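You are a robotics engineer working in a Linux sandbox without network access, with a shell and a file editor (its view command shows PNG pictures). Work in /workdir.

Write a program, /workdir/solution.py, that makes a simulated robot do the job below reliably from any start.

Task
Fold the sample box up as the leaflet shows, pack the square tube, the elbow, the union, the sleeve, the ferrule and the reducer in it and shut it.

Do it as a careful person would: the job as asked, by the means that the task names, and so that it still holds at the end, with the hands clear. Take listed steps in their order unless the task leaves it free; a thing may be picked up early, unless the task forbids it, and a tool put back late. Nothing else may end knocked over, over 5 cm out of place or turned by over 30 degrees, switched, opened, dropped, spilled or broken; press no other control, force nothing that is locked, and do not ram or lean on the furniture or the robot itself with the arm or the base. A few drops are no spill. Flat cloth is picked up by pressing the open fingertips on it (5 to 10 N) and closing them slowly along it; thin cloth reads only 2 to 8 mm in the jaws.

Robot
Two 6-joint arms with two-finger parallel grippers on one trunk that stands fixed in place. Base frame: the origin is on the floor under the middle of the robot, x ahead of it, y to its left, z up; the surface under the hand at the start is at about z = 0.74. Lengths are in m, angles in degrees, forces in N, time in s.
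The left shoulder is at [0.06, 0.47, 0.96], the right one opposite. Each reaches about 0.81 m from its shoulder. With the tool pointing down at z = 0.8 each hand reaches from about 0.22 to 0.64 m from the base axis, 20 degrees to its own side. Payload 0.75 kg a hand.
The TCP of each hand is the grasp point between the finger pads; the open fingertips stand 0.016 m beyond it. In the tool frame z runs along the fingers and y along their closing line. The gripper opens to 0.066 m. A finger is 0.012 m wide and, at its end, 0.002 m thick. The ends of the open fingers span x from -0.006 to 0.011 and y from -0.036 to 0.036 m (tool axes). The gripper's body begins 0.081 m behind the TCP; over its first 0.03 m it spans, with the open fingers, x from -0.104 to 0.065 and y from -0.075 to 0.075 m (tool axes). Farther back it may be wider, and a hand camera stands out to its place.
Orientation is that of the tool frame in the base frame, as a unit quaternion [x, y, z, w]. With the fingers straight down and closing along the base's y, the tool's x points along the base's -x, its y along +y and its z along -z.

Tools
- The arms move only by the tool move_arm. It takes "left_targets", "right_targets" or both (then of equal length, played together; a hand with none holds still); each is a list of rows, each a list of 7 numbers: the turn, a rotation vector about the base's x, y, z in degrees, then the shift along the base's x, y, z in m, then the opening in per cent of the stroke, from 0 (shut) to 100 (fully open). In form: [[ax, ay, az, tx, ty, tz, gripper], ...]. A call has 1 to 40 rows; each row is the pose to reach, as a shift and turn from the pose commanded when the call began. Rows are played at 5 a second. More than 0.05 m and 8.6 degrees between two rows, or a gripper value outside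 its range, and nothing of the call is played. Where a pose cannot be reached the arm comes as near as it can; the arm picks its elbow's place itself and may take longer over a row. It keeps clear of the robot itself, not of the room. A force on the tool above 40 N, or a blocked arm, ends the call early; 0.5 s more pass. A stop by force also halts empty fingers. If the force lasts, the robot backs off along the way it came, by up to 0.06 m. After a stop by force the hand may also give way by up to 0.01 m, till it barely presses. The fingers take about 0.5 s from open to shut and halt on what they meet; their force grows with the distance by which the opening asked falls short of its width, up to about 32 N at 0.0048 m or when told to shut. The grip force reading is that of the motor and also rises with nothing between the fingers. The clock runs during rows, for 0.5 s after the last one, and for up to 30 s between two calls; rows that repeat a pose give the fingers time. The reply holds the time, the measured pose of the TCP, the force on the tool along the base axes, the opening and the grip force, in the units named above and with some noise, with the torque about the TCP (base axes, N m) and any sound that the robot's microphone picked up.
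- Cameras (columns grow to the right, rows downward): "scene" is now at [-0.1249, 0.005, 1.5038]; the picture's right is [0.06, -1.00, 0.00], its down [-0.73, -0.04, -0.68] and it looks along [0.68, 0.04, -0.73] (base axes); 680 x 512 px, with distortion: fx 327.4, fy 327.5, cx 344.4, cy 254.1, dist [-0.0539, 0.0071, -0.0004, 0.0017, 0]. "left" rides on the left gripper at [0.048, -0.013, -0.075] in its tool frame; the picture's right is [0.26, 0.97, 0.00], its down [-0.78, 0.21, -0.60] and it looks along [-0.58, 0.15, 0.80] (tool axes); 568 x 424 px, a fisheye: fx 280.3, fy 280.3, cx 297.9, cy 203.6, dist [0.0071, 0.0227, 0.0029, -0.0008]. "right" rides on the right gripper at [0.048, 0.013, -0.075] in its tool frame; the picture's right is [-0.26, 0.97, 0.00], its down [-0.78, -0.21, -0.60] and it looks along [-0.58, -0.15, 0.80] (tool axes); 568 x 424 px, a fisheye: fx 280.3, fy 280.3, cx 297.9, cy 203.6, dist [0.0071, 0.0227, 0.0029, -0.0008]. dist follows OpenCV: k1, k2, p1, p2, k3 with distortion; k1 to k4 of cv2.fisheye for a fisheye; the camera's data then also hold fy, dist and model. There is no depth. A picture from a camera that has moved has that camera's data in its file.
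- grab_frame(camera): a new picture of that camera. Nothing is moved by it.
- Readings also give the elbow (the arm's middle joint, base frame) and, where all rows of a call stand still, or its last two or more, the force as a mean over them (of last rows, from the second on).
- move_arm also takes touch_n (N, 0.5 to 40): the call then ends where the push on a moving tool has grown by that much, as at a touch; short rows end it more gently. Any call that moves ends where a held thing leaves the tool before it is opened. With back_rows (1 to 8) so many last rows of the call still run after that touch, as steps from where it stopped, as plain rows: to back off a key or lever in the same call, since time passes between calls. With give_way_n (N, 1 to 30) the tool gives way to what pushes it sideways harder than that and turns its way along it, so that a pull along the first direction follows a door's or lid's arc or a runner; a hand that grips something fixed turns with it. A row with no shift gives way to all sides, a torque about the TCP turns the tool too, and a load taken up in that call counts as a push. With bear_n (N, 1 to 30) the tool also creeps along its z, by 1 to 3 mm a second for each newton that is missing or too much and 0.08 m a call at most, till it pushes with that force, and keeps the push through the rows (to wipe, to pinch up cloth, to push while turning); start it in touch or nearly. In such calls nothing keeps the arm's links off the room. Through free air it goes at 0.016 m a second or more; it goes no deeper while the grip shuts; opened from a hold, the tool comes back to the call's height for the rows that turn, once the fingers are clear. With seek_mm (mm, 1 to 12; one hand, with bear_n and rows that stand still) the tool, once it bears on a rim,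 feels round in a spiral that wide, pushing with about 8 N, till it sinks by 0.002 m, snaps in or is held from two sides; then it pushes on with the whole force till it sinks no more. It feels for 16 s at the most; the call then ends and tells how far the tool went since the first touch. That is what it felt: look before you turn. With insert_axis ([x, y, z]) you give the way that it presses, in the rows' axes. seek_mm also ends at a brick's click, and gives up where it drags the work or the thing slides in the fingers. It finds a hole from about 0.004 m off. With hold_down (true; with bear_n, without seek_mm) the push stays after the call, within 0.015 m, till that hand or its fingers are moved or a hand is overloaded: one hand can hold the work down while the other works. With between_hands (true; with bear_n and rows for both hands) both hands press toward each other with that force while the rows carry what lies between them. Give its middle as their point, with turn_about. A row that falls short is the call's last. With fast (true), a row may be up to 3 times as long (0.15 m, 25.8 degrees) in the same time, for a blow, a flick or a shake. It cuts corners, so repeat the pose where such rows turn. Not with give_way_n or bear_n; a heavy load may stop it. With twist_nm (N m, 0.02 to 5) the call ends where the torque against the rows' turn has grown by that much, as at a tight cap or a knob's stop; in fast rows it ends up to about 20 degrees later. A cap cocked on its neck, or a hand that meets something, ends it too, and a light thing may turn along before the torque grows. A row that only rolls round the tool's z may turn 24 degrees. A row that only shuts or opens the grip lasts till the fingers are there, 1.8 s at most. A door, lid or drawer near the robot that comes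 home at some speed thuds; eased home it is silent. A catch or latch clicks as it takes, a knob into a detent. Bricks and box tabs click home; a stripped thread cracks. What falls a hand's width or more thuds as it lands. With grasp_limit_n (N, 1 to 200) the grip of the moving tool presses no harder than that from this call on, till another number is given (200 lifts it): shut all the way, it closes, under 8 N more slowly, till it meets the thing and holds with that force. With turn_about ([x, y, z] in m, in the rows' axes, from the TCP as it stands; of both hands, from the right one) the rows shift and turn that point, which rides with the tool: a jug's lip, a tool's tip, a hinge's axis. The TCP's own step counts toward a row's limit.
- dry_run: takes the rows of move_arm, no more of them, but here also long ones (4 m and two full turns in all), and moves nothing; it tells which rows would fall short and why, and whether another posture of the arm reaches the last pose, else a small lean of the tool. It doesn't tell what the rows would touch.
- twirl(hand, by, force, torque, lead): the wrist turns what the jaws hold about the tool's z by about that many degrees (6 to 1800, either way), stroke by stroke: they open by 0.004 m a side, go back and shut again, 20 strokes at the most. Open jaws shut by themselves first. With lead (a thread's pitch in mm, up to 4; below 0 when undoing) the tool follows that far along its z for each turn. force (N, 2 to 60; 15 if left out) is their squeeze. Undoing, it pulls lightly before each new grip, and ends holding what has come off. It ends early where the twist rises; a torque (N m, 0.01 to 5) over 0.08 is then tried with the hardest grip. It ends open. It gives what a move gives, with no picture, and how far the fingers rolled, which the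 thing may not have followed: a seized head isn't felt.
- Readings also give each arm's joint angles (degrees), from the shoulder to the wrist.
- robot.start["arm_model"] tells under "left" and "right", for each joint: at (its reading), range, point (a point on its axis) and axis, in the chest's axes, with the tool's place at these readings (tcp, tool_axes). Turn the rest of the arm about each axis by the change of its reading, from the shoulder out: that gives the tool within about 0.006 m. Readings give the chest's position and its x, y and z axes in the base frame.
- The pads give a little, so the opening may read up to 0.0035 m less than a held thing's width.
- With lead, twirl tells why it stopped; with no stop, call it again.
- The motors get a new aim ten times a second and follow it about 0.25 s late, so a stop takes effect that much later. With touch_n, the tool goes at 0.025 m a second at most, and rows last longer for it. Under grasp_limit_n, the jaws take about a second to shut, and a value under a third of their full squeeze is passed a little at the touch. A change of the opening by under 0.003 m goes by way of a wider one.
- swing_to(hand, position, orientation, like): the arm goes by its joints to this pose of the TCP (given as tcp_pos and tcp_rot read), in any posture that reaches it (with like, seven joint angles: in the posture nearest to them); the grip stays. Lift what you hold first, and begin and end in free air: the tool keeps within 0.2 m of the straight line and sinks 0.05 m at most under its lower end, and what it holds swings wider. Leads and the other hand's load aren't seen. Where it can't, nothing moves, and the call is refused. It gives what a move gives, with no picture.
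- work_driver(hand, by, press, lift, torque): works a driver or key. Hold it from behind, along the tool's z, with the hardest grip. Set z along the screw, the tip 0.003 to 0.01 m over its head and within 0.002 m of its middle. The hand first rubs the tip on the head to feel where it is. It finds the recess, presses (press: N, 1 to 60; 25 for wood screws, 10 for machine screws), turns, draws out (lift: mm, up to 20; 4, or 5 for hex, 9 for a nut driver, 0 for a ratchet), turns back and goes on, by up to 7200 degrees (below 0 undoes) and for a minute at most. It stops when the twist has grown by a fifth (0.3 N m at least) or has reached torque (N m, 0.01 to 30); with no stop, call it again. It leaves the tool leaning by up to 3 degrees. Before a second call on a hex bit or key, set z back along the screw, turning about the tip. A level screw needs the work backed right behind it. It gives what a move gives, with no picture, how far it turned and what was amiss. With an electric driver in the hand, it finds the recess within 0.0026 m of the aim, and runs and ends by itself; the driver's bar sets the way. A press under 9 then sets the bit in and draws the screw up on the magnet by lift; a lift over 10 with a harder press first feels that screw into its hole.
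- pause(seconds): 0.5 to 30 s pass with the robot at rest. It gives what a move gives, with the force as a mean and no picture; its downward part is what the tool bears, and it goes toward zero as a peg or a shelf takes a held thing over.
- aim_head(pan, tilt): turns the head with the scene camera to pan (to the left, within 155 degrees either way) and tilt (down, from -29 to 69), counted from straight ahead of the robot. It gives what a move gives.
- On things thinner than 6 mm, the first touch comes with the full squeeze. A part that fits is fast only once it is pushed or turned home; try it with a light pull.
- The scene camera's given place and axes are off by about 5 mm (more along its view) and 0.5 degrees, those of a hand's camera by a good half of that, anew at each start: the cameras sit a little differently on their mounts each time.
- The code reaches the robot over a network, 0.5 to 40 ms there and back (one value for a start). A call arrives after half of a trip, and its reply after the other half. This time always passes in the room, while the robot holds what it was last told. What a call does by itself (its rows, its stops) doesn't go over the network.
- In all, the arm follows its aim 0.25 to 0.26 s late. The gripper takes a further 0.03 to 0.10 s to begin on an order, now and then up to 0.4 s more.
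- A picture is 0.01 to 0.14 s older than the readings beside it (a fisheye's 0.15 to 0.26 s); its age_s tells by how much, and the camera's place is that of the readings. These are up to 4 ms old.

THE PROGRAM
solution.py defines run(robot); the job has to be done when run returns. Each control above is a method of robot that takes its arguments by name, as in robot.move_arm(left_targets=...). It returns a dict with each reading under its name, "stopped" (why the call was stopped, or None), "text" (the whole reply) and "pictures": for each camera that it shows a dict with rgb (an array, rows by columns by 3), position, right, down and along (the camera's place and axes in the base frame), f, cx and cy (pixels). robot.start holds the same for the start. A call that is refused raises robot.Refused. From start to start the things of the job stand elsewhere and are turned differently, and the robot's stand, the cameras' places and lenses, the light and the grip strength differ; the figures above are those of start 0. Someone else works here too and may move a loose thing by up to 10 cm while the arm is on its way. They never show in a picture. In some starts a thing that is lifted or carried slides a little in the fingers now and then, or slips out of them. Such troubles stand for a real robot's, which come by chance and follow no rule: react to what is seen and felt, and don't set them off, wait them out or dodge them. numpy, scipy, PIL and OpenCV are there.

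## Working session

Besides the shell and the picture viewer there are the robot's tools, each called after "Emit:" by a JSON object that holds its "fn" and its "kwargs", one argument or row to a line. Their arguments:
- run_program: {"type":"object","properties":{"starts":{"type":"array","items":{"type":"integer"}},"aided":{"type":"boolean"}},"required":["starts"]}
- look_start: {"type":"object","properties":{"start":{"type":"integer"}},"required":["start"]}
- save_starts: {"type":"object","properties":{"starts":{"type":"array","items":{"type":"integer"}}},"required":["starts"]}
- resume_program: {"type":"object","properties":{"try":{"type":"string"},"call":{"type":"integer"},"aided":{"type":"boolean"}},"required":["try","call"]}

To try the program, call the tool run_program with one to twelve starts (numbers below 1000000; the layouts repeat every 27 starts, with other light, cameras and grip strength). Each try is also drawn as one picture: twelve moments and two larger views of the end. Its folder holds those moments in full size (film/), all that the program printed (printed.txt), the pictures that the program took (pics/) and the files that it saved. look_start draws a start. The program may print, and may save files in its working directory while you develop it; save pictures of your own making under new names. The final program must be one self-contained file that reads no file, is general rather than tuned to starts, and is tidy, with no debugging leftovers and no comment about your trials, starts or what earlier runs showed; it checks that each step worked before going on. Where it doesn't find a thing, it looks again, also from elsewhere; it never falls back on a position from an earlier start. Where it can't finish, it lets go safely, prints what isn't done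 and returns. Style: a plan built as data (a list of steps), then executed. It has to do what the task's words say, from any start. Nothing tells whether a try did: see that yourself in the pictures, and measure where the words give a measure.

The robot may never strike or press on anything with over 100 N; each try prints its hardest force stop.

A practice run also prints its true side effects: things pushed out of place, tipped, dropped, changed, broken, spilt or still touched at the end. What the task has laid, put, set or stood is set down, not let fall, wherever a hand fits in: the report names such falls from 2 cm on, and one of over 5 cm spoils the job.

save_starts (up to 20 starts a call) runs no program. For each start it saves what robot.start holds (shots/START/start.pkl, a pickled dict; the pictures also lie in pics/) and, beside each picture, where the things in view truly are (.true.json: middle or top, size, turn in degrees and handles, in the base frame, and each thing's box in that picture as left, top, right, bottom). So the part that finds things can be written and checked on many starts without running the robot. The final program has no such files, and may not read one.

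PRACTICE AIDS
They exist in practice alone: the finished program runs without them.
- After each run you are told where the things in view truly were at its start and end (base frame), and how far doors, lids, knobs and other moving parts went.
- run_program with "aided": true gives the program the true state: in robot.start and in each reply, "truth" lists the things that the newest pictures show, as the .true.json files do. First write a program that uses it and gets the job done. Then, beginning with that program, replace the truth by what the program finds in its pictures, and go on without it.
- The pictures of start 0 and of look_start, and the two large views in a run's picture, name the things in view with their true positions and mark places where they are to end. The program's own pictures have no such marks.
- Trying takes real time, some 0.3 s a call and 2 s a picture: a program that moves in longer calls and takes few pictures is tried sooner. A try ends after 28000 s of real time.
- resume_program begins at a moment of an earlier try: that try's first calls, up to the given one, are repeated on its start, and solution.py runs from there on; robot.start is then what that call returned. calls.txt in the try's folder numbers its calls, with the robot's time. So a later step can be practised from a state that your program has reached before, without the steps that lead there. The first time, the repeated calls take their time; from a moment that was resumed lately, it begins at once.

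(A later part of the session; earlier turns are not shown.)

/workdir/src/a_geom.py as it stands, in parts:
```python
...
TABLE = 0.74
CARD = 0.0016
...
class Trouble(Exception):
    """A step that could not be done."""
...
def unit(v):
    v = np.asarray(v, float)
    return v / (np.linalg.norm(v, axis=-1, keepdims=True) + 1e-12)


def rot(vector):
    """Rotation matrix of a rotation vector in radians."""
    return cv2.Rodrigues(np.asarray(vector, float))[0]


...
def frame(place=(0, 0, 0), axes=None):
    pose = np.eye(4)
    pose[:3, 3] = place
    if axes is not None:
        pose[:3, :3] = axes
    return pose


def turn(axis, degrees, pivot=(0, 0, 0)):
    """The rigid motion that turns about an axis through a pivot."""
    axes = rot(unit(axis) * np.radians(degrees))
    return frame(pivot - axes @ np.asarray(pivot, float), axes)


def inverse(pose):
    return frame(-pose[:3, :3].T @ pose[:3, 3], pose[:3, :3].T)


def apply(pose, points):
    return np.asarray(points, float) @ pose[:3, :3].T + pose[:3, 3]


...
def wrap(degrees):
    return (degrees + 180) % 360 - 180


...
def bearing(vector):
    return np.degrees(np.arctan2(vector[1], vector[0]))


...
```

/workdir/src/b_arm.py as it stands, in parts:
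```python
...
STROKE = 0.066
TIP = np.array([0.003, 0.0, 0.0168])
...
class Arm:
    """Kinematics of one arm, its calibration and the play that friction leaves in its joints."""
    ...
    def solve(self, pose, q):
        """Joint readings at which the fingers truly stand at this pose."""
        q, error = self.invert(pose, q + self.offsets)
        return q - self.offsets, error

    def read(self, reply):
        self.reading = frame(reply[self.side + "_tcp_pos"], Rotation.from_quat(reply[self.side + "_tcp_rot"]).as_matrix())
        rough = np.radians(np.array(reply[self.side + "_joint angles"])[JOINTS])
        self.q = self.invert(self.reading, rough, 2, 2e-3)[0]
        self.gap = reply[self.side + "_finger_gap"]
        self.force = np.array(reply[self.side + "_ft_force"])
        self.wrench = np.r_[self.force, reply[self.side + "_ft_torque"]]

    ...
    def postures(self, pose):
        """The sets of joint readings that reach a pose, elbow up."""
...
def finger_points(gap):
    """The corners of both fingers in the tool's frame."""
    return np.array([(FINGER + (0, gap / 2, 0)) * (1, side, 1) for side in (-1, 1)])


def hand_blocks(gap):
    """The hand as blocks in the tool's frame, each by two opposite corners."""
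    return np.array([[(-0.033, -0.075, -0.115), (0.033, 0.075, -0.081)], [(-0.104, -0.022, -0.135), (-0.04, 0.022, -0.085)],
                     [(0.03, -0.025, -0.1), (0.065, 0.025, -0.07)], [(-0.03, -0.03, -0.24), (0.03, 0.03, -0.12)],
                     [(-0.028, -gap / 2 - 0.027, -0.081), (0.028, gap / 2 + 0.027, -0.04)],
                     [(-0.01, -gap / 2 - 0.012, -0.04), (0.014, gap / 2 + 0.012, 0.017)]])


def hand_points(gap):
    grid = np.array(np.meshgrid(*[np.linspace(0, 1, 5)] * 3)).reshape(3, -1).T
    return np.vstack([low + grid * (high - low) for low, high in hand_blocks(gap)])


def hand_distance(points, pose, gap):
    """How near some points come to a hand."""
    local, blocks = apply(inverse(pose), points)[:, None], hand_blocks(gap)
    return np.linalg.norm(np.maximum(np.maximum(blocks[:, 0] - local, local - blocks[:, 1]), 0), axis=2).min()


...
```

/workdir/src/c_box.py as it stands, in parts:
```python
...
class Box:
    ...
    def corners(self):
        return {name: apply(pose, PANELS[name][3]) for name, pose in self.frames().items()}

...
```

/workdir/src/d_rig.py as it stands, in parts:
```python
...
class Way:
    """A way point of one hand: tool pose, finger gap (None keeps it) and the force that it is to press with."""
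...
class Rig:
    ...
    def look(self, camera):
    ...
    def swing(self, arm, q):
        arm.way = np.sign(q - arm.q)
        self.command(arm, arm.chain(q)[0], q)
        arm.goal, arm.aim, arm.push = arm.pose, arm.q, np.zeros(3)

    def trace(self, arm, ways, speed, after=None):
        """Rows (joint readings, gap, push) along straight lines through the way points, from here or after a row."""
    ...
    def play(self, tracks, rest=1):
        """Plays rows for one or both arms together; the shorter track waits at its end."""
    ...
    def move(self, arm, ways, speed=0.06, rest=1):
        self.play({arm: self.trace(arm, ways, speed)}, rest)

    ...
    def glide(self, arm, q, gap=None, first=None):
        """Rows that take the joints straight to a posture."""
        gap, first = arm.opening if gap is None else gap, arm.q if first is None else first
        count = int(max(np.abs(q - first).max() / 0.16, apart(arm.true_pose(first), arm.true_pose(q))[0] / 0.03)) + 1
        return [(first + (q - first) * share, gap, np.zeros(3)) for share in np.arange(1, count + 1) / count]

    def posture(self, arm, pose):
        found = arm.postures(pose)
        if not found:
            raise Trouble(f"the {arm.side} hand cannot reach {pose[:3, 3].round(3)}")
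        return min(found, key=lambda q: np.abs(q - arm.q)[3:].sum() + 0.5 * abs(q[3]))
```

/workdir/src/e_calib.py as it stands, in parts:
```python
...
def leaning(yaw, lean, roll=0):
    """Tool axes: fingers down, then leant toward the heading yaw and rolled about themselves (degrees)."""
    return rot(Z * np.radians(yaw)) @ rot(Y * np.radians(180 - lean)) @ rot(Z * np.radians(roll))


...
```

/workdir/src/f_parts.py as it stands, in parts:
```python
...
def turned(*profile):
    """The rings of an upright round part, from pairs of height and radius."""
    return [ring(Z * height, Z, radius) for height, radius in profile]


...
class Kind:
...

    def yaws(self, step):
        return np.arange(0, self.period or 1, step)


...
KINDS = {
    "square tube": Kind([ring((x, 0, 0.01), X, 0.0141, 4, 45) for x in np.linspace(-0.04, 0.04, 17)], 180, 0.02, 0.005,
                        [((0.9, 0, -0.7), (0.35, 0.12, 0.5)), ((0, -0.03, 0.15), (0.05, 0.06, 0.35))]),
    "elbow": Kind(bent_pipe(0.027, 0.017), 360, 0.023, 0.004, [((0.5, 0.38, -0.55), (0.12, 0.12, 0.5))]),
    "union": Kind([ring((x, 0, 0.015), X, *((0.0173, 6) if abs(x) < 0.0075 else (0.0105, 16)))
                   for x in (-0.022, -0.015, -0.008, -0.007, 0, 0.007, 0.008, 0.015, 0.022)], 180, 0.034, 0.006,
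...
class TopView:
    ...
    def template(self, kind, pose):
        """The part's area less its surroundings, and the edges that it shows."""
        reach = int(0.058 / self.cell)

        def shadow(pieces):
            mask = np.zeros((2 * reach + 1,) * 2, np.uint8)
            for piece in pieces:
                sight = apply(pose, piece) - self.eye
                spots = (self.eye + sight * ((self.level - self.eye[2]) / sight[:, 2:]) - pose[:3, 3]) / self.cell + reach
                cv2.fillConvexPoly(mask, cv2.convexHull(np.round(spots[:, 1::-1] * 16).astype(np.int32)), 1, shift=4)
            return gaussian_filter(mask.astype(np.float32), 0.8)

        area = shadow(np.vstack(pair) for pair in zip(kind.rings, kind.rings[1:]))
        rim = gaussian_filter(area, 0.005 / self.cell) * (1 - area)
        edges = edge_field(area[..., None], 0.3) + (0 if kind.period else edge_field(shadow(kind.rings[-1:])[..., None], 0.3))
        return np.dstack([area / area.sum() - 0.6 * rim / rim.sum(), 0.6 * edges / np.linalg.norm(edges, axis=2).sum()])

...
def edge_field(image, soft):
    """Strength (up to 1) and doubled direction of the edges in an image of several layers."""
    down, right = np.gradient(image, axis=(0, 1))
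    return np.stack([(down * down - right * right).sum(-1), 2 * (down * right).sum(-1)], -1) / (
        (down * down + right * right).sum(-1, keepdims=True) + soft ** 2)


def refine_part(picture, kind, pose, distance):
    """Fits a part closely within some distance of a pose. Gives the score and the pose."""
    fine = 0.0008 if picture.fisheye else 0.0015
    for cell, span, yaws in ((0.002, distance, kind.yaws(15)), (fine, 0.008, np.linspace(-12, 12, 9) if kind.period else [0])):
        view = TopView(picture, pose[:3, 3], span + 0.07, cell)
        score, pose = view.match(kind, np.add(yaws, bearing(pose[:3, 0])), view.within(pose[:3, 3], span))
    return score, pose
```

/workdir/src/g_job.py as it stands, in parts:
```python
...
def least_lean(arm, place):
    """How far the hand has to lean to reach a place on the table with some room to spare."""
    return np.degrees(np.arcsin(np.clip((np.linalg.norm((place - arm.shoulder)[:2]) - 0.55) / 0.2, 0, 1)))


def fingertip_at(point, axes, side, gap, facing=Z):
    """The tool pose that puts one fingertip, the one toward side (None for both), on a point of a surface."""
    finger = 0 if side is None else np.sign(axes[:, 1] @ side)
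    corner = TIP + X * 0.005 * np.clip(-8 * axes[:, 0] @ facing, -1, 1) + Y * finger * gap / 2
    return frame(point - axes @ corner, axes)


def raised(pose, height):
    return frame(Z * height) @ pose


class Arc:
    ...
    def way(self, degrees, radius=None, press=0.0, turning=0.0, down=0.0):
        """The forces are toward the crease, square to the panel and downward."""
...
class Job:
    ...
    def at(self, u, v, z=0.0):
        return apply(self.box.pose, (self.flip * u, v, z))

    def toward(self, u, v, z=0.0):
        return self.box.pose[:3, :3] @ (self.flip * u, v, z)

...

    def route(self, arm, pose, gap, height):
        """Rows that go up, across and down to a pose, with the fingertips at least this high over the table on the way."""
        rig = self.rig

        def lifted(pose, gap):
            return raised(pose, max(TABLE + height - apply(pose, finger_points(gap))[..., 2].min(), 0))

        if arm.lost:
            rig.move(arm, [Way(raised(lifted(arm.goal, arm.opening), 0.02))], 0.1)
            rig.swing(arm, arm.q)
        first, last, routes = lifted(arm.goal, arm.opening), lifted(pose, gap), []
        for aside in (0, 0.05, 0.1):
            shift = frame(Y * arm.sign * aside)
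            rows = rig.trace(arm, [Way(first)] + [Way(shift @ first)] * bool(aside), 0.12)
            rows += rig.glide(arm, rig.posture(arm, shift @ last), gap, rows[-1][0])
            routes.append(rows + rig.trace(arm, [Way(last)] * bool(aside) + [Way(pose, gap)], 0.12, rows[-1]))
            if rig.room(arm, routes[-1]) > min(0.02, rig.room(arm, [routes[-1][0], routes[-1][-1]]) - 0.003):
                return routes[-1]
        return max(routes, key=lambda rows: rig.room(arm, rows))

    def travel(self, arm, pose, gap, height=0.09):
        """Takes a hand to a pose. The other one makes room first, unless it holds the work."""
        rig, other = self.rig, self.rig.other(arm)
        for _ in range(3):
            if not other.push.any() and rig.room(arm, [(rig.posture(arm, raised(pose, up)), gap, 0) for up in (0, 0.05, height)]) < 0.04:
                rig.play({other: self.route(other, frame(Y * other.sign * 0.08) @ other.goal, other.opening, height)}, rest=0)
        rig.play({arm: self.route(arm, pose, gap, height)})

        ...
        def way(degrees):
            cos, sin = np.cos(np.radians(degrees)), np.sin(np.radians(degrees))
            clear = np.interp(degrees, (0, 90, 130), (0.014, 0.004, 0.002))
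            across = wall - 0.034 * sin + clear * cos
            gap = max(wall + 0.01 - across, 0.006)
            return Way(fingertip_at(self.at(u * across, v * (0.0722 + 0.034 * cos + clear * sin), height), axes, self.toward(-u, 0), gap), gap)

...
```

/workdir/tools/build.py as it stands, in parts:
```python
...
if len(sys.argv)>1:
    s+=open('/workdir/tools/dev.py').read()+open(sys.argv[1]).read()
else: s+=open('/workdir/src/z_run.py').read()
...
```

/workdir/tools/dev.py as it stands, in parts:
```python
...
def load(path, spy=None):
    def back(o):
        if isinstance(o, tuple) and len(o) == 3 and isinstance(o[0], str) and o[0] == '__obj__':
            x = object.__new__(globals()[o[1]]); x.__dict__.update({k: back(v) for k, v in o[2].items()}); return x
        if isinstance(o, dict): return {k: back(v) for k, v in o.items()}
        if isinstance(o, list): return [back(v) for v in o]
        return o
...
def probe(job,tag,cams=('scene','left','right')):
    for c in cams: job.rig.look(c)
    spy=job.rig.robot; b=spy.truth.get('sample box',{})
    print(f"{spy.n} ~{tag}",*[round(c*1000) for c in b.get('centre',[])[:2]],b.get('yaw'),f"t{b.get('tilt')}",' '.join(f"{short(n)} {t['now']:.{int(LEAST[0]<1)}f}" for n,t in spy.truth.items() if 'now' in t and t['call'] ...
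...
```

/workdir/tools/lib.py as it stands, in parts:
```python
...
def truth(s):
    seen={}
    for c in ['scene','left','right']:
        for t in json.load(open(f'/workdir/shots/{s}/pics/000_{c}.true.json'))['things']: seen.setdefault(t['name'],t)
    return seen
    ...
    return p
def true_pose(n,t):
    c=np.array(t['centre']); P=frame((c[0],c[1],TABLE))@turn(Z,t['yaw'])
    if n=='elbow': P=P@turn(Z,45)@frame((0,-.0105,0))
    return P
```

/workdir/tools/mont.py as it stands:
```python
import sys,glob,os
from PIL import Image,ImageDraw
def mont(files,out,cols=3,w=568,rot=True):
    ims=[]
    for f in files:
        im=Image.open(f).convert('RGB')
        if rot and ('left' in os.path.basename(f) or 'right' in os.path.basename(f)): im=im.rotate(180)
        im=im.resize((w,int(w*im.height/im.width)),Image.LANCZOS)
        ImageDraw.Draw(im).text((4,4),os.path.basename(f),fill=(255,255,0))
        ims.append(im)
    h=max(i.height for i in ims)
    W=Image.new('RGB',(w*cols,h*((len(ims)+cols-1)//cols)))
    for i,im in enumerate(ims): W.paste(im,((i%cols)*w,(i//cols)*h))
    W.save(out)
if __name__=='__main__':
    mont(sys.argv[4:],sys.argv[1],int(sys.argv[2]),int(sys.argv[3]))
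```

Emit:
{"fn": "resume_program", "kwargs": {
  "try": "041_start12",
  "call": 226,
  "aided": true
}}

```text
start 12: the program crashed; ended at 557 s after 128 calls; force stops 1, the hardest at 40 N; side effects: sample box is still touched; picture: runs/050_start12/film.png
truly, at the start (base frame, m): sample box middle [0.409, 0.037, 0.741], turned -180.0 degrees; square tube middle [0.642, 0.426, 0.75], turned 44.0 degrees; sample box inside top [0.409, 0.036, 0.742], turned -180.0 degrees; elbow middle [0.422, 0.386, 0.752], turned -74.0 degrees; union middle [0.674, 0.343, 0.755], turned -92.0 degrees; sleeve middle [0.631, -0.371, 0.75], turned 3.0 degrees; ferrule middle [0.408, -0.326, 0.751], turned -142.0 degrees; reducer middle [0.309, -0.344, 0.755], turned -159.0 degrees; sample box inner wall middle [0.408, 0.198, 0.741], turned to -0.0 degrees (shut 90.0, open 0.0); sample box wall top middle [0.408, 0.169, 0.741], turned to -0.0 degrees (shut 90.0, open 0.0); sample box front wall middle [0.408, 0.139, 0.741], turned to -0.0 degrees (shut 90.0, open 0.0); sample box right lid wing middle [0.292, -0.167, 0.741], turned to 0.0 degrees (shut 90.0, open 0.0); sample box right front ear middle [0.281, 0.138, 0.741], turned to -0.0 degrees (shut 90.0, open 0.0); sample box right back ear middle [0.282, -0.064, 0.741], turned to 0.0 degrees (shut 90.0, open 0.0); sample box lid middle [0.41, -0.162, 0.741], turned to 0.0 degrees (shut 90.0, open 0.0); sample box back wall middle [0.41, -0.064, 0.741], turned to -0.0 degrees (shut 90.0, open 0.0)
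truly, at the end (base frame, m): sample box middle [0.389, 0.066, 0.741], turned 180.0 degrees; square tube middle [0.642, 0.426, 0.75], turned 44.0 degrees; sample box inside top [0.389, 0.064, 0.742], turned 180.0 degrees; elbow middle [0.422, 0.386, 0.752], turned -74.0 degrees; union middle [0.674, 0.343, 0.755], turned -92.0 degrees; sleeve middle [0.631, -0.371, 0.75], turned 3.0 degrees; ferrule middle [0.405, -0.343, 0.751], turned -129.0 degrees; reducer middle [0.309, -0.344, 0.755], turned -159.0 degrees; sample box lid flap middle [0.386, -0.224, 0.754], turned to 35.5 degrees (shut 90.0, open 0.0); sample box inner wall middle [0.389, 0.135, 0.768], turned to 90.0 degrees (shut 90.0, open 0.0); sample box front wall middle [0.389, 0.14, 0.768], turned to 89.5 degrees (shut 90.0, open 0.0); sample box wall top middle [0.389, 0.138, 0.795], turned to 89.2 degrees (shut 90.0, open 0.0); sample box right side middle [0.287, 0.066, 0.768], turned to 89.2 degrees (shut 90.0, open 0.0); sample box left side middle [0.49, 0.065, 0.768], turned to 89.2 degrees (shut 90.0, open 0.0); sample box right back ear middle [0.315, -0.006, 0.768], turned to 90.3 degrees (shut 90.0, open 0.0); sample box left back ear middle [0.461, -0.007, 0.768], turned to 90.1 degrees (shut 90.0, open 0.0)
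truly, parts that move: sample box inner wall turns from 90 (shut) to 0 (open) degrees: -0 at the start, -0 to 104.2 on the way, 90 at the end; sample box wall top turns from 90 (shut) to 0 (open) degrees: -0 at the start, -0 to 89.2 on the way, 89.2 at the end; sample box front wall turns from 90 (shut) to 0 (open) degrees: -0 at the start, -0 to 90.4 on the way, 89.5 at the end; sample box right lid wing turns from 90 (shut) to 0 (open) degrees: 0 at the start, 0 to 172 on the way, 91.3 at the end; sample box right front ear turns from 90 (shut) to 0 (open) degrees: -0 at the start, -0 to 90 on the way, 89.6 at the end; sample box right back ear turns from 90 (shut) to 0 (open) degrees: 0 at the start, 0 to 91.1 on the way, 90.3 at the end; sample box lid turns from 90 (shut) to 0 (open) degrees: 0 at the start, -0.7 to 0.2 on the way, -0 at the end; sample box back wall turns from 90 (shut) to 0 (open) degrees: -0 at the start, -0.2 to -0 on the way, -0.1 at the end
rack 0.88: box 452 126 -179.2 / 454 124 -180 t0 | front 91/90 top 92/89 inner 94/90 Rside 90/89 Rfe 87/90 Rbe 91 Rwing 92/92 Lside 90/89 Lfe 87 Lbe 89 Lwing 91
306 track 0.89: box 414 101 179.9 / 416 99 179 t0 | front 90/90 top 88/89 inner 89/90 Rside 89/89 Rfe 91/90 Rbe 90 Rwing 91/91 Lside 91 Lfe 85 Lbe 89 Lwing 92/91
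lift 4.5 44.0 False
   ! 319 right ['hands 0.010'] ['fold_over', 'lift_edge', 'move']
lift 4.5 44.0 True
   ! 327 right ['hands 0.011'] ['fold_flap', 'fold_over', 'move']
331 track 0.87: box 411 107 -179.6 / 414 105 180 t0 | front 91 top 90 inner 92 flap 54/55 Rside 90/89 Rfe 91 Rbe 91/91 Rwing 91/91 Lside 90/89 Lfe 85 Lbe 90/90 Lwing 92/91
335 track 0.87: box 409 112 -179.8 / 411 111 180 t0 | front 91/90 top 92/89 inner 94/90 flap 51/55 Rside 90/89 Rfe 87/90 Rbe 91 Rwing 92/91 Lside 91 Lfe 86 Lbe 90 Lwing 92
341 track 0.87: box 384 60 179.6 / 386 58 179 t0 | front 91/90 top 88/89 inner 89/90 flap 54/54 Rside 89/89 Rfe 91/90 Rbe 90 Rwing 93/91 Lside 91 Lfe 85 Lbe 91 Lwing 92
== saved w3 after call 342 t=536.7
349 ~flap up 386 58 179.0 t0 
353 ~let 386 58 179.0 t0 flap 55
  [354 move_arm] stopped in row 5 (left hand): the force on the tool passed its limit at 40 N 
Traceback (most recent call last):
  File "solution.py", line 1419, in run
    job.raise_back(); save('w4',job,spy)
    ~~~~~~~~~~~~~~^^
  File "solution.py", line 1264, in raise_back
    first = self.swing_lid(115)
  File "solution.py", line 1248, in swing_lid
    self.travel(self.rear, frame(self.toward(0, 0.035)) @ start.pose, start.gap, 0.02)
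    ~~~~~~~~~~~^^^^^^^^^^^^^^^^^^^^^^^^^^^^^^^^^^^^^^^^^^^^^^^^^^^^^^^^^^^^^^^^^^^^^^^
  File "solution.py", line 1021, in travel
    rig.play({arm: self.route(arm, pose, gap, height)})
    ~~~~~~~~^^^^^^^^^^^^^^^^^^^^^^^^^^^^^^^^^^^^^^^^^^^
  File "solution.py", line 1379, in checked
    return play(self,tracks,rest,**k)
  File "solution.py", line 631, in play
    orders = orders[self.send(orders):]
                    ~~~~~~~~~^^^^^^^^
  File "solution.py", line 659, in send
    raise Halted(stop if reply["stopped"] else "a pose was out of reach")
<run_path>.Halted: stopped in row 5 (left hand): the force on the tool passed its limit at 40 N (the readings are from after the stop); the commanded pose is now the measured one
```

```bash
cd /workdir && tail -16 runs/050_start12/calls.txt | cut -c1-200; ls runs/050_start12/pics | tail -22 | grep png; python3 tools/mont.py /tmp/m.png 3 520 $(ls runs/050_start12/pics/*.png | tail -6)
```

```text
339 531.0 s grab_frame
340 531.1 s grab_frame
341 531.1 s grab_frame
342 536.7 s move_arm
343 539.8 s move_arm
344 541.2 s move_arm
345 544.7 s move_arm
346 551.7 s move_arm
347 551.7 s grab_frame
348 551.8 s grab_frame
349 551.9 s grab_frame
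350 555.6 s move_arm
351 555.6 s grab_frame
352 555.7 s grab_frame
353 555.8 s grab_frame
354 557.3 s move_arm
385_left.png
386_right.png
390_scene.png
391_left.png
392_right.png
398_scene.png
399_left.png
400_right.png
402_scene.png
403_left.png
404_right.png
```

View /tmp/m.png

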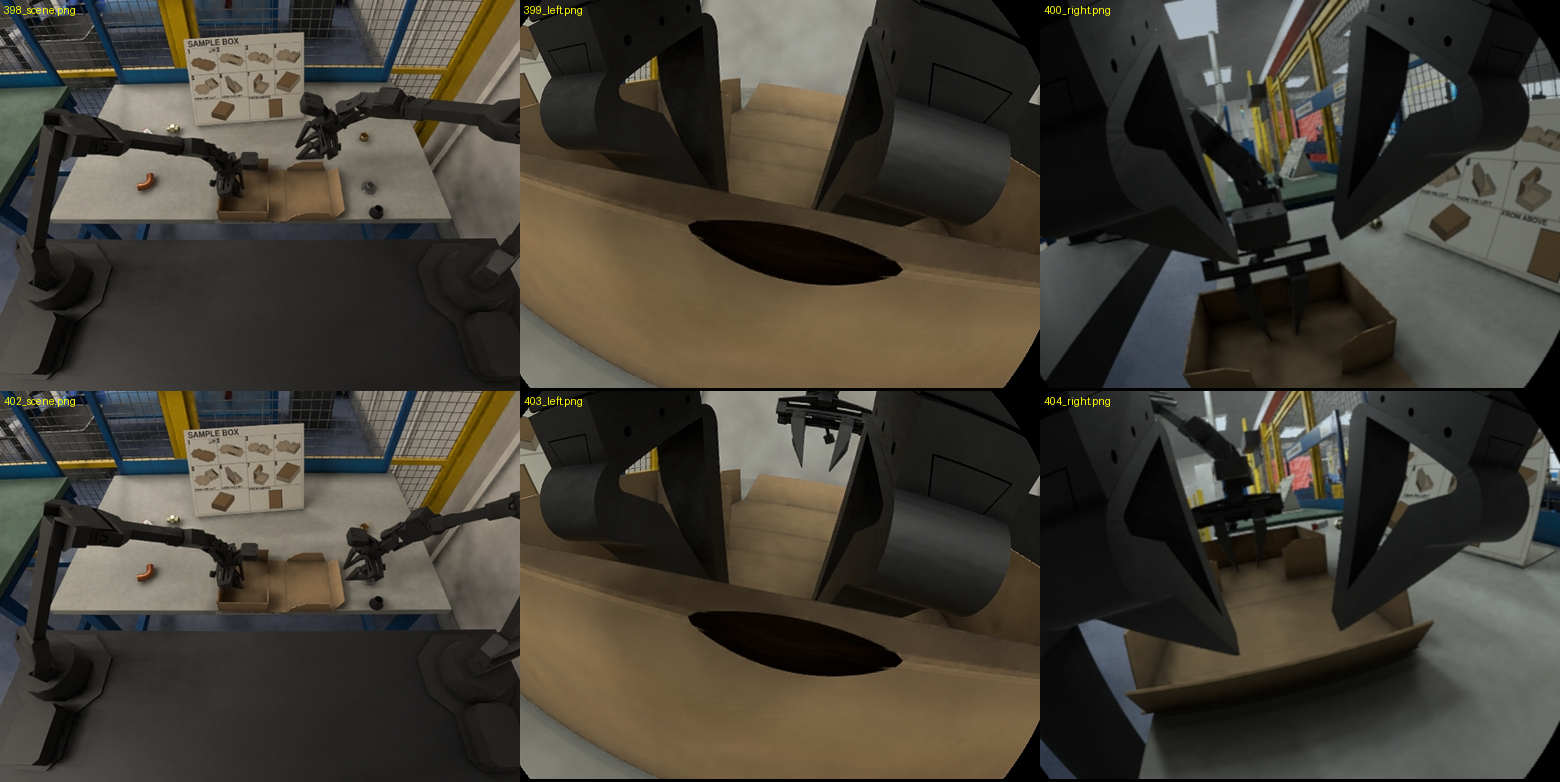

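```bash
cd /workdir && cat > /tmp/g1.py <<'EOF'
exec(open('/workdir/tools/lib.py').read())
for s in range(27):
    T=truth(s); out=[]; P={}
    for n in KINDS:
        if n not in T: out.append(n[:3]+' ?'); continue
        p=true_pose(n,T[n]); c=p[:3,3]; P[n]=c; sh=np.array([.06,.47*np.sign(c[1]),0]); d=(c-sh)[:2]
        a=abs((bearing(p[:3,0])-bearing(d)+90)%180-90)
        out.append(f"{n[:3]} {c[0]*100:.0f},{c[1]*100:.0f} d{np.linalg.norm(d)*100:.0f}"+(f" a{a:.0f}" if KINDS[n].period and np.linalg.norm(d)>.57 else ''))
    near=min(np.linalg.norm(P[a]-P[b]) for a in P for b in P if a<b)
    print(s,' | '.join(out),f'near {near*1000:.0f}')
EOF
python3 /tmp/g1.py
```

```text
0 squ 36,47 d30 | elb 52,26 d51 | uni 37,30 d35 | sle 30,-20 d36 | fer 48,-36 d44 | red 40,-33 d37 near 85
1 squ 68,38 d62 a63 | elb 33,41 d27 | uni 56,48 d50 | sle 27,-40 d22 | fer 56,-27 d54 | red 46,-29 d44 near 96
2 squ 65,37 d60 a52 | elb 54,32 d50 | uni 68,21 d67 a35 | sle 64,-43 d58 | fer 50,-42 d44 | red 63,-34 d58 near 89
3 squ 65,38 d60 a20 | elb 44,45 d38 | uni 35,52 d29 | sle 28,-28 d29 | fer 45,-41 d39 | red 37,-26 d38 near 98
4 squ 32,38 d28 | elb 49,41 d43 | uni 39,26 d39 | sle 71,-38 d65 | fer 63,-28 d60 | red 39,-46 d33 near 121
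5 squ 32,45 d27 | elb 38,34 d34 | uni 61,31 d57 a44 | sle 57,-24 d56 | fer 38,-40 d33 | red 31,-25 d33 near 119
6 squ 33,60 d30 | elb 50,37 d45 | uni 66,45 d60 a51 | sle 34,-20 d39 | fer 58,-32 d54 | red 51,-22 d51 near 120
7 squ 30,45 d24 | elb 47,38 d42 | uni 60,26 d57 a67 | sle 52,-30 d49 | fer 39,-35 d35 | red 47,-51 d41 near 139
8 squ 29,31 d28 | elb 41,31 d39 | uni 55,25 d54 | sle 28,-32 d27 | fer 35,-36 d31 | red 65,-35 d60 near 78
9 squ 48,30 d46 | elb 49,39 d44 | uni 29,39 d24 | sle 43,-37 d38 | fer 69,-41 d63 | red 36,-33 d33 near 79
10 squ 34,32 d31 | elb 55,30 d52 | uni 64,-10 d69 a24 | sle 31,-53 d26 | fer 47,-35 d43 | red 35,-43 d29 near 109
11 squ 73,27 d70 a21 | elb 40,42 d34 | uni 32,48 d26 | sle 57,-29 d54 | fer 39,-39 d34 | red 56,-20 d57 near 94
12 squ 64,43 d58 a48 | elb 42,38 d37 | uni 67,34 d63 a80 | sle 63,-37 d58 | fer 41,-33 d38 | red 31,-34 d28 near 89
13 squ 49,39 d44 | elb 49,27 d48 | uni 30,37 d26 | sle 55,-32 d51 | fer 34,-32 d32 | red 42,-37 d38 near 92
14 squ 63,26 d61 a71 | elb 51,36 d46 | uni 30,22 d35 | sle 61,-39 d56 | fer 33,-38 d29 | red 56,-45 d50 near 78
15 squ 62,31 d58 a18 | elb 51,30 d48 | uni 32,31 d31 | sle 31,-27 d32 | fer 45,-36 d40 | red 53,-29 d50 near 108
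16 squ 35,34 d32 | elb 52,30 d49 | uni 55,45 d49 | sle 49,-42 d43 | fer 63,-25 d61 | red 67,-34 d63 near 95
17 squ 29,40 d24 | elb 47,34 d43 | uni 67,30 d63 a21 | sle 51,-40 d45 | fer 46,-28 d44 | red 36,-29 d35 near 101
18 squ 36,20 d41 | elb 52,25 d52 | uni 34,33 d31 | sle 53,-42 d47 | fer 31,-37 d27 | red 61,-50 d55 near 115
19 squ 40,37 d35 | elb 59,42 d53 | uni 68,32 d64 a14 | sle 56,-26 d55 | fer 35,-37 d31 | red 42,-29 d40 near 104
20 squ 33,31 d31 | elb 37,39 d32 | uni 42,30 d40 | sle 50,-30 d47 | fer 42,-34 d39 | red 38,-54 d33 near 81
21 squ 55,48 d49 | elb 54,38 d49 | uni 58,30 d55 | sle 32,-26 d33 | fer 58,-50 d52 | red 32,-34 d29 near 77
22 squ 31,40 d26 | elb 48,42 d42 | uni 73,36 d68 a10 | sle 49,-48 d43 | fer 63,-34 d59 | red 59,-24 d58 near 111
23 squ 27,38 d23 | elb 43,46 d37 | uni 37,39 d32 | sle 60,-31 d57 | fer 31,-22 d35 | red 31,-40 d26 near 96
24 squ 64,39 d58 a75 | elb 43,31 d41 | uni 59,25 d57 a37 | sle 52,-33 d48 | fer 66,-27 d63 | red 28,-27 d30 near 144
25 squ 30,30 d29 | elb 45,38 d40 | uni 58,36 d53 | sle 36,-31 d34 | fer 71,-21 d70 | red 73,-41 d68 near 129
26 squ 37,42 d32 | elb 41,25 d41 | uni 33,19 d39 | sle 49,-47 d43 | fer 29,-45 d24 | red 40,-43 d35 near 90
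```

```bash
cd /workdir && cat > tools/slots.py <<'EOF'
exec(open('/workdir/tools/lib.py').read())
from scipy.optimize import minimize
N=list(KINDS)
def stairs(gap):
    return np.array([(x,s*(gap/2+y),TIP[2]-t) for t in np.arange(0,.057,.008) for s in (-1,1) for y in (0,min(.002+.43*t,.026)) for x in np.linspace(-.002-.35*t,.008+.34*t,3)])
def boxsdf(p,a,b):
    q=np.abs(p[:,:2])-(a,b); return np.linalg.norm(np.maximum(q,0),axis=1)+np.minimum(q.max(1),0)
EL=np.array([r.mean(0)[:2] for r in KINDS['elbow'].rings])
def sdf(n,p):
    z=p[:,2]; r=np.hypot(p[:,0],p[:,1])
    if n=='square tube': d,h=boxsdf(p,.04,.01),.02
    elif n=='elbow': d,h=np.linalg.norm(p[:,None,:2]-EL,axis=2).min(1)-.0125,.026
    elif n=='union': d,h=np.minimum(boxsdf(p,.022,.0105),boxsdf(p,.0075,.0173)),.03
    elif n=='sleeve': d,h=r-.0165,.02
    elif n=='ferrule': d,h=r-np.where(z<.009,.0252,.0127),.022
    else: d,h=r-np.interp(z,(.009,.027),(.0212,.0134)),.03
    return np.maximum(d,(z-h)*2)
HAND={}
for n,k in KINDS.items():
    HAND[n]=apply(frame((0,0,k.height),leaning(0,0))@frame(-TIP),stairs(k.width+.008))
def terms(v):
    v=v.reshape(6,3); P=[frame((a/1000,b/1000,0))@turn(Z,c) for a,b,c in v]; out={}
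    for i,n in enumerate(N):
        pts=apply(P[i],KINDS[n].points[::2]); h=apply(P[i],HAND[n]); 
        out[n+' goal']=min(.088-np.abs(pts[:,0]).max(),.058-np.abs(pts[:,1]).max())+.003
        hw=h[h[:,2]<.056]; out[n+' wall']=min(.1-np.abs(hw[:,0]).max(),.069-np.abs(hw[:,1]).max())
        out[n+' reach']=.578-np.hypot(.365+v[i,0]/1000-.06,.47-v[i,1]/1000*(1 if i<3 else -1))+.008
        for j in range(i): out[n+'/'+N[j]]=sdf(N[j],apply(inverse(P[j]),np.vstack([pts,h]))).min()
    return out
def cost(v):
    t=np.array(list(terms(v).values()))*1000; return np.log(np.exp(-t/.8).sum())*.8
if __name__=='__main__':
    rng=np.random.default_rng(int(sys.argv[1])); res=[]; import time; t0=time.time()
    while time.time()-t0<float(sys.argv[2]):
        a=rng.permutation([-48,0,48]); b=rng.permutation([-48,0,48])
        v=np.array([[a[i],rng.uniform(10,40),rng.uniform(-180,180)] for i in range(3)]+[[b[i],-rng.uniform(15,35),rng.uniform(-180,180)] for i in range(3)]).ravel()
        r=minimize(cost,v,method='L-BFGS-B',options=dict(maxfun=1500,eps=.05)); res.append((min(terms(r.x).values()),r.x))
    for m,x in sorted(res,key=lambda r:-r[0])[:3]: print(round(m*1000,1),x.round().astype(int).reshape(6,3).tolist())
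    print(len(res))
EOF
(OMP_NUM_THREADS=1 python3 tools/slots.py 1 240 > /tmp/s1.txt &) ; OMP_NUM_THREADS=1 python3 tools/slots.py 2 240; sleep 8; cat /tmp/s1.txt
```

```text
3.1 [[-9, 20, 45], [49, 19, -43], [-64, 20, 181], [-49, -27, -113], [-6, -32, 68], [49, -29, 90]]
2.7 [[-8, 17, 96], [47, 26, 180], [-51, 35, -90], [9, -41, -91], [51, -24, -146], [-48, -18, 47]]
0.8 [[46, 18, -106], [-52, 16, -171], [10, 21, -11], [-4, -27, 118], [-47, -29, 170], [49, -39, 95]]
50
5.1 [[-52, 16, 58], [10, 19, 30], [57, 15, -23], [-50, -39, -90], [50, -30, 96], [-9, -23, 64]]
3.1 [[11, -7, 91], [51, 17, -59], [-40, 30, -90], [-19, -19, 169], [50, -32, 111], [-64, -13, 15]]
2.0 [[54, 23, 133], [-47, 23, 158], [6, 18, 11], [48, -22, -177], [-57, -32, 122], [-2, -36, -80]]
51/workdir/tools/slots.py:31: RuntimeWarning: overflow encountered in exp
  t=np.array(list(terms(v).values()))*1000; return np.log(np.exp(-t/.8).sum())*.8
scipy/optimize/_numdiff.py:686: RuntimeWarning: invalid value encountered in subtract
  df = [f_eval - f0 for f_eval in f_evals]
/workdir/tools/slots.py:31: RuntimeWarning: overflow encountered in exp
  t=np.array(list(terms(v).values()))*1000; return np.log(np.exp(-t/.8).sum())*.8
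scipy/optimize/_numdiff.py:686: RuntimeWarning: invalid value encountered in subtract
  df = [f_eval - f0 for f_eval in f_evals]
```

```bash
cd /workdir && cat > /tmp/s2.py <<'EOF'
import sys; sys.argv=['x']; __name__='m'
exec(open('/workdir/tools/slots.py').read())
import time,warnings; warnings.simplefilter('ignore')
rng=np.random.default_rng(5); t0=time.time()
pool=[np.array(v,float).ravel() for v in ([[-52, 16, 58], [10, 19, 30], [57, 15, -23], [-50, -39, -90], [50, -30, 96], [-9, -23, 64]],[[-9, 20, 45], [49, 19, -43], [-64, 20, 181], [-49, -27, -113], [-6, -32, 68], [49, -29, 90]],[[11, -7, 91], [51, 17, -59], [-40, 30, -90], [-19, -19, 169], [50, -32, 111], [-64, -13, 15]])]
pool=[(cost(v),v) for v in pool]
while time.time()-t0<500:
    k=rng.choice(3,p=(.6,.2,.2)); v=pool[k][1].reshape(6,3).copy()
    for i in rng.choice(6,2): v[i]+=rng.normal(0,1,3)*(6,6,60)
    if rng.random()<.3: i,j=rng.choice(3,2,replace=False)+3*rng.integers(2); v[[i,j],:2]=v[[j,i],:2]
    r=minimize(cost,v.ravel(),method='L-BFGS-B',options=dict(maxfun=1500,eps=.05))
    if r.fun<pool[k][0]: pool[k]=(r.fun,r.x)
for c,x in pool:
    t=terms(x); print(round(min(t.values())*1000,1),x.round().astype(int).reshape(6,3).tolist(),[(k,round(t[k]*1000,1)) for k in sorted(t,key=t.get)[:8]])
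EOF
(OMP_NUM_THREADS=1 python3 /tmp/s2.py > /tmp/s2.txt 2>&1 &) ; python3 - <<'EOF'
s=open('/workdir/src/f_parts.py').read()
s=s.replace('''    def yaws(self, step):''','''    def pieces(self, pose):
        """The part as convex pieces, each given by its corners."""
        return [apply(pose, np.vstack(pair)) for pair in zip(self.rings, self.rings[1:])]

    def yaws(self, step):''')
s=s.replace('''        def shadow(pieces):
            mask = np.zeros((2 * reach + 1,) * 2, np.uint8)
            for piece in pieces:
                sight = apply(pose, piece) - self.eye''','''        def shadow(pieces):
            mask = np.zeros((2 * reach + 1,) * 2, np.uint8)
            for piece in pieces:
                sight = piece - self.eye''')
s=s.replace('''shadow(np.vstack(pair) for pair in zip(kind.rings, kind.rings[1:]))''','''shadow(kind.pieces(pose))''')
s=s.replace('''edge_field(shadow(kind.rings[-1:])[..., None], 0.3)''','''edge_field(shadow([apply(pose, kind.rings[-1])])[..., None], 0.3)''')
s+='''

class Ground:
    """For a few levels over the table, maps of the distance to the nearest thing that is higher than that."""

    LEVELS, CELL, LOW = np.array([0.003, 0.01, 0.018, 0.026, 0.034]), 0.002, np.array([0.0, -0.8])

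    def __init__(self, pieces):
        heights = np.zeros((500, 800), np.float32)
        for piece in sorted(pieces, key=lambda piece: piece[:, 2].max()):
            outline = cv2.convexHull(np.round((piece[:, :2] - self.LOW)[:, ::-1] / self.CELL * 16).astype(np.int32))
            cv2.fillConvexPoly(heights, outline, float(piece[:, 2].max() - TABLE), shift=4)
        self.maps = np.array([cv2.distanceTransform(np.uint8(heights <= level), cv2.DIST_L2, 5) for level in self.LEVELS])

    def room(self, points):
        """How far each set of points keeps from all that stands here. Points above the box's walls are free."""
        cells = np.clip(np.round((points[..., :2] - self.LOW) / self.CELL).astype(int), 0, np.array(self.maps.shape[1:]) - 1)
        height = points[..., 2] - TABLE
        level = np.maximum(np.searchsorted(self.LEVELS, height - 0.002) - 1, 0)
        return np.where(height < 0.058, self.maps[level, cells[..., 0], cells[..., 1]] * self.CELL, 1).min(-1)
'''
open('/workdir/src/f_parts.py','w').write(s)
s=open('/workdir/src/b_arm.py').read()
s=s.replace('''def hand_distance(''','''def hand_skin(gap):
    """Points on the tapering fingers and on the corners of the hand's body, in the tool's frame."""
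    fingers = [(x, side * (gap / 2 + y), TIP[2] - back) for back in np.arange(0, 0.057, 0.008) for side in (-1, 1)
               for y in (0, 0.002 + 0.43 * back) for x in np.linspace(-0.002 - 0.35 * back, 0.008 + 0.34 * back, 3)]
    return np.vstack([fingers, hand_points(gap)[:375:4]])


def hand_distance(''')
open('/workdir/src/b_arm.py','w').write(s)
EOF
```

```text
(no output)
```

```bash
cd /workdir && cat /tmp/s2.txt; python3 - <<'EOF'
s=open('src/g_job.py').read()
old=s[s.index('    def route('):s.index('    def travel(')]
new='''    def route(self, arm, pose, gap, height, via=()):
        """Rows that go up, across and down to a pose, with the fingertips at least this high over the table on the way."""
        rig = self.rig

        def lifted(pose, gap):
            return raised(pose, max(TABLE + height - apply(pose, finger_points(gap))[..., 2].min(), 0))

        if arm.lost:
            rig.move(arm, [Way(raised(lifted(arm.goal, arm.opening), 0.02))], 0.1)
            rig.swing(arm, arm.q)
        first, last, routes = lifted(arm.goal, arm.opening), lifted(pose, gap), []
        for aside in (0, 0.05, 0.1):
            shift = frame(Y * arm.sign * aside)
            rows = rig.trace(arm, [Way(first)] + [Way(shift @ first)] * bool(aside), 0.12)
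            for stop in [*via, shift @ last]:
                across = rig.glide(arm, rig.posture(arm, lifted(stop, gap), rows[-1][0]), gap, rows[-1][0])
                rows += [(arm.solve(lifted(arm.true_pose(q), gap), q)[0], *rest) for q, *rest in across]
            routes.append(rows + rig.trace(arm, [Way(last)] * bool(aside) + [Way(pose, gap)], 0.12, rows[-1]))
            if rig.room(arm, routes[-1]) > min(0.02, rig.room(arm, [routes[-1][0], routes[-1][-1]]) - 0.003):
                return routes[-1]
        return max(routes, key=lambda rows: rig.room(arm, rows))

'''
s=s.replace(old,new)
s=s.replace('''    def travel(self, arm, pose, gap, height=0.09):''','''    def travel(self, arm, pose, gap, height=0.09, via=()):''')
s=s.replace('''        rig.play({arm: self.route(arm, pose, gap, height)})

    def stand_by''','''        rig.play({arm: self.route(arm, pose, gap, height, via)})

    def stand_by''')
open('src/g_job.py','w').write(s)
s=open('src/d_rig.py').read()
s=s.replace('''    def posture(self, arm, pose):
        found = arm.postures(pose)''','''    def posture(self, arm, pose, near=None):
        found, near = arm.postures(pose), arm.q if near is None else near''').replace('''np.abs(q - arm.q)[3:].sum()''','''np.abs(q - near)[3:].sum()''')
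open('src/d_rig.py','w').write(s)
EOF
python3 - <<'EOF'
exec(open('/workdir/tools/lib.py').read())
st=pickle.load(open('/workdir/shots/0/start.pkl','rb')); a=Arm(st,'left'); print(np.degrees(a.limits).round())
EOF
```

```text
[[-175.  175.]
 [-104.   70.]
 [   2.  178.]
 [-175.  175.]
 [-105.  126.]
 [-175.  175.]]
```

```bash
cd /workdir && cat > src/h_pack.py <<'EOF'


# ---------------------------------------------------------------- moving the parts

# Where each part fits into the tray with room for the fingers: x and y from its middle, and the turn.
SLOTS = {"square tube": (-0.052, 0.016, 58), "elbow": (0.01, 0.019, 30), "union": (0.057, 0.015, -23),
         "sleeve": (-0.05, -0.039, -90), "ferrule": (0.05, -0.03, 96), "reducer": (-0.009, -0.023, 64)}
CARRY = 0.085


def spread(xs, ys, yaws):
    """Poses on the table at every combination of x, y and turn."""
    poses = np.array([turn(Z, yaw) for yaw in yaws])[None, None].repeat(len(xs), 0).repeat(len(ys), 1)
    poses[..., 0, 3], poses[..., 1, 3], poses[..., 2, 3] = np.array(xs)[:, None, None], np.array(ys)[:, None], TABLE
    return poses.reshape(-1, 4, 4)


def strain(arm, tools):
    """What speaks against these tool poses: a turned wrist, a stretched or cramped arm, the robot's own base."""
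    wrist = (tools[:, :3, 3] - 0.2 * tools[:, :3, 2] - arm.shoulder)[:, :2]
    roll = np.abs(wrap(bearing(-tools[:, :2, 0].T) - bearing(wrist.T)))
    reach = np.linalg.norm(wrist, axis=1)
    nearest = (tools[:, 0, :3] @ hand_blocks(STROKE).reshape(-1, 3).T).min(1) + tools[:, 0, 3]
    return roll / 180 + 500 * np.maximum(reach - 0.572, 0) + 100 * ((roll > 160) | (reach > 0.59) | (reach < 0.17) | (nearest < 0.195))


class Packer(Job):
    """Finds the parts and moves them, out of the way or into the box."""

    parts = None

    def plan_move(self, name, places, costs, holds):
        """The cheapest way to move a part to one of some places: the arm, its grip, the part's turn in it and the place."""
        kind, pose = KINDS[name], self.parts[name]
        ground = Ground([piece for other, at in self.parts.items() if other != name for piece in KINDS[other].pieces(at)]
                        + list(self.box.corners().values()))
        skews = (0, -15, 15, -30, 30) if kind.period and len(holds) > 3 else (0,)
        turns = [(yaw, skew) for yaw in range(0, 360, kind.period or 15) for skew in skews]
        picks = np.array([pose @ turn(Z, yaw + skew) for yaw, skew in turns])

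        def judge(arm, poses, hold, points, wanted):
            cost = strain(arm, poses @ hold)
            near = poses[cost < 100]
            room = ground.room(points @ near[:, :3, :3].transpose(0, 2, 1) + near[:, None, :3, 3])
            cost[cost < 100] += 1000 * np.maximum(wanted - room, 0) + 15 * (room == 0)
            return cost

        best = (100, None)
        for lean, tilt in holds:
            for yaw in range(0, kind.period or 180, 180):
                hold = fingertip_at(Z * kind.height, rot(Z * np.radians(yaw)) @ rot(X * np.radians(tilt)) @ leaning(0, lean), None, 0)
                for arm in self.rig.arms.values():
                    taking = (judge(arm, picks, hold, apply(hold, hand_skin(kind.opening(0.02))), 0.006)
                              + np.abs(turns)[:, 1] / 4 + lean / 4 + abs(tilt))
                    if taking.min() + costs.min() < best[0]:
                        leaving = costs + judge(arm, places, hold, np.vstack([kind.points[::2], apply(hold, hand_skin(kind.opening(0.008)))]), 0.006)
                        if taking.min() + leaving.min() < best[0]:
                            best = (taking.min() + leaving.min(), (arm, hold, turns[taking.argmin()], places[leaving.argmin()]))
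        return best[1]

    def move_part(self, name, arm, hold, turned, place):
        """Takes a close look at a part, grips it, carries it to a place and sets it down there."""
        rig, kind, yaw = self.rig, KINDS[name], turn(Z, sum(turned))
        gap = STROKE if turned[1] else kind.opening(0.02)
        self.travel(arm, raised(self.parts[name] @ yaw @ hold, 0.055), STROKE, self.headroom())
        score, pose = refine_part(rig.look(arm.side), kind, self.parts[name], 0.03)
        print("   seen", name, round(score, 2), (inverse(self.parts[name]) @ pose)[:2, 3] * 1000)
        if score < 0.45:
            raise Trouble(f"the {name} is not where it was")
        self.parts[name] = pose = pose if kind.period else frame(pose[:3, 3], self.parts[name][:3, :3])
        grip = pose @ yaw @ hold
        rig.move(arm, [Way(raised(grip, 0.035), gap), Way(grip, gap)], 0.05)
        rig.move(arm, [Way(grip, kind.width + 0.004), Way(grip, 0)], rest=3)
        self.probe("grip", ())
        self.check_hold(arm, name)
        above = raised(place @ hold, CARRY - 0.01)
        self.travel(arm, above, 0, CARRY, self.round_lid(arm, grip, above))
        self.check_hold(arm, name)
        rig.move(arm, [Way(raised(place @ hold, 0.001))], 0.06, rest=2)
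        self.probe("down", ())
        self.check_hold(arm, name)
        rig.move(arm, [Way(arm.goal, kind.opening(0.008))], rest=3)
        rig.move(arm, [Way(above)], 0.08, rest=0)
        self.parts[name] = place

    def check_hold(self, arm, name):
        if arm.gap < 0.008:
            raise Trouble(f"the {name} is not in the fingers")

    def headroom(self):
        """The height at which an empty hand passes over the box."""
        return max(max(corners[:, 2].max() for corners in self.box.corners().values()) - TABLE + 0.03, 0.06)

    def round_lid(self, arm, first, last):
        """Stops that lead a loaded hand round the far side of the raised lid."""
        if self.box.angles["back"] < 12 or apply(inverse(self.box.pose), first[:3, 3])[1] < 0.1 or apply(inverse(self.box.pose), last[:3, 3])[1] > 0.1:
            return []
        stops = [self.at(0.16, 0.29, CARRY + 0.02), self.at(0.145, 0.08, CARRY + 0.02)]
        return [frame(stop, rot(unit(np.cross(stop - arm.shoulder, Z)) * np.radians(least_lean(arm, stop))) @ last[:3, :3]) for stop in stops]

    def set_aside(self, name):
        side = np.sign(self.parts[name][1, 3])
        places = spread(np.arange(0.35, 0.58, 0.02), side * np.arange(0.43, 0.54, 0.02), range(0, 360, 30))
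        others = np.array([pose[:3, 3] for other, pose in self.parts.items() if other != name])
        costs = 200 * np.maximum(0.1 - np.linalg.norm(places[:, None, :3, 3] - others, axis=2).min(1), 0)
        move = self.plan_move(name, places, costs + 5 * np.linalg.norm(places[:, :3, 3] - self.parts[name][:3, 3], axis=1),
                              [(lean, tilt) for tilt in (0, -8, 8) for lean in range(0, 46, 9)])
        if move is None:
            raise Trouble(f"the {name} is out of reach")
        self.move_part(name, *move)

    def pack(self, name):
        x, y, yaw = SLOTS[name]
        tray = frame(self.box.pose[:3, 3] - Z * (TABLE - CARD / 2)) @ turn(Z, bearing(self.toward(1, 0)))
        steps = np.arange(-30, 31) * 0.004
        places = spread(x + steps[np.abs(x + steps) < 0.072], y + steps[np.abs(y + steps) < 0.045], yaw + np.arange(0, 360, 15))
        outline = KINDS[name].points[:, :2] @ places[:, :2, :2].transpose(0, 2, 1) + places[:, None, :2, 3]
        places = places[(np.abs(outline) < (0.087, 0.057)).all((1, 2))]
        costs = 200 * np.hypot(places[:, 0, 3] - x, places[:, 1, 3] - y) + np.abs(wrap((bearing(places[:, :2, 0].T) - yaw) * (1 if name == "elbow" else 2))) / 40
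        places = frame(-Z * TABLE) @ places
        places = frame(Z * TABLE) @ tray @ places
        move = self.plan_move(name, places, costs, [(0, 0), (7, 0), (14, 0)])
        if move is None:
            self.set_aside(name)
            move = self.plan_move(name, places, costs, [(0, 0), (7, 0), (14, 0)])
        if move is None:
            raise Trouble(f"the {name} cannot be set into the box")
        self.move_part(name, *move)
EOF
python3 - <<'EOF'
s=open('/workdir/src/f_parts.py').read()
s=s.replace('''    def yaws(self, step):''','''    def opening(self, spare):
        return min(self.width + spare, STROKE)

    def yaws(self, step):''')
open('/workdir/src/f_parts.py','w').write(s)
s=open('/workdir/tools/dev.py').read()
s=s.replace("x = object.__new__(globals()[o[1]])","x = object.__new__(globals()[{'Job':'Packer'}.get(o[1],o[1])])")
s+='''
def true_pose(n,t):
    c=np.array(t['centre']); P=frame((c[0],c[1],TABLE))@turn(Z,t['yaw'])
    if n=='elbow': P=P@turn(Z,45)@frame((0,-.0105,0))
    return P
def part_report(job,n):
    t=job.rig.robot.truth[n]; d=inverse(job.parts[n])@true_pose(n,t)
    print('   ',n,'planned',(apply(inverse(job.box.pose),job.parts[n][:3,3])[:2]*1000).round(),round(bearing(job.parts[n][:3,0])),'true-planned',(true_pose(n,t)-job.parts[n])[:2,3]*1000,round(bearing(d[:3,0])) if KINDS[n].period else '','z',t['centre'][2],'tilt',t['tilt'],'age',job.rig.robot.n-t['call'])
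'''
open('/workdir/tools/dev.py','w').write(s)
EOF
cat > /tmp/h1.py <<'EOF'
exec(open('/workdir/tools/lib.py').read())
exec(open('/workdir/tools/dev.py').read())
import time
job=load('/workdir/runs/050_start12/w3.pkl'); rig=job.rig
T=truth(12); job.parts={n:true_pose(n,T[n]) for n in KINDS}
def fake(self,name,arm,hold,turned,place):
    g=self.parts[name]@turn(Z,sum(turned))@hold
    print(name,arm.side,'lean',round(np.degrees(np.arccos(-hold[2,2]))),turned,'place',((place[:2,3]-self.box.pose[:2,3]*(abs(place[1,3])<.2))*1000).round(),round(bearing(place[:3,0])),[np.degrees(arm.postures(p)[0]).round().astype(int).tolist() for p in (g,place@hold)],f'{time.time()-t0:.1f}s', len(self.round_lid(arm,g,place)))
    self.parts[name]=place
Packer.move_part=fake
t0=time.time()
for n in KINDS: job.set_aside(n)
job.box.pose=frame((.365,0,job.box.pose[2,3]))@turn(Z,180); job.box.angles['back']=38
for n in KINDS: job.pack(n)
EOF
python3 /tmp/h1.py; cat /tmp/s2.txt
```

```text
square tube left lean 9 (0, 0) place [570. 430.] 0 [[7, 58, 53, -8, 62, 57], [6, 42, 85, -2, 42, 9]] 0.2s 0
elbow left lean 0 (0, 0) place [410. 430.] 0 [[16, 27, 115, -1, 35, -11], [7, 25, 119, -1, 33, 10]] 0.5s 0
union left lean 27 (0, 30) place [570. 530.] 0 [[5, 62, 49, 26, 55, -67], [-7, 36, 103, 14, 13, -18]] 0.6s 0
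sleeve right lean 9 (0, 0) place [ 570. -430.] 0 [[9, 55, 59, 1, 58, 8], [4, 42, 85, 1, 45, 5]] 0.8s 0
ferrule right lean 0 (165, 0) place [ 410. -430.] 0 [[22, 27, 114, 2, 40, -1], [5, 24, 119, 2, 37, 6]] 1.0s 0
reducer right lean 0 (180, 0) place [ 350. -510.] 0 [[26, 18, 136, 2, 27, 6], [-9, 19, 133, 2, 29, -8]] 1.2s 0
square tube left lean 0 (0, 0) place [-52.  16.] -122 [[5, 47, 75, -1, 56, 8], [62, 48, 73, -1, 58, -58]] 1.7s 0
elbow left lean 0 (0, 0) place [10. 19.] 30 [[7, 25, 119, -1, 33, 10], [56, 54, 61, -1, 63, 88]] 2.3s 0
union left lean 7 (0, 0) place [57. 11.] -23 [[-6, 44, 82, 0, 46, -4], [53, 58, 52, -5, 62, 34]] 3.0s 0
sleeve right lean 0 (0, 0) place [-50. -39.] 90 [[3, 47, 75, 2, 59, 4], [59, 45, 79, 2, 57, -30]] 4.1s 2
ferrule right lean 0 (0, 0) place [ 34. -30.] 81 [[5, 24, 119, 2, 37, 6], [52, 55, 57, 2, 69, -28]] 4.9s 2
reducer right lean 0 (345, 0) place [ -9. -23.] 64 [[-9, 19, 133, 2, 29, 7], [56, 52, 66, 2, 63, -7]] 5.9s 2
```

```bash
cd /workdir && sleep 200; cat /tmp/s2.txt
```

```text
(no output)
```

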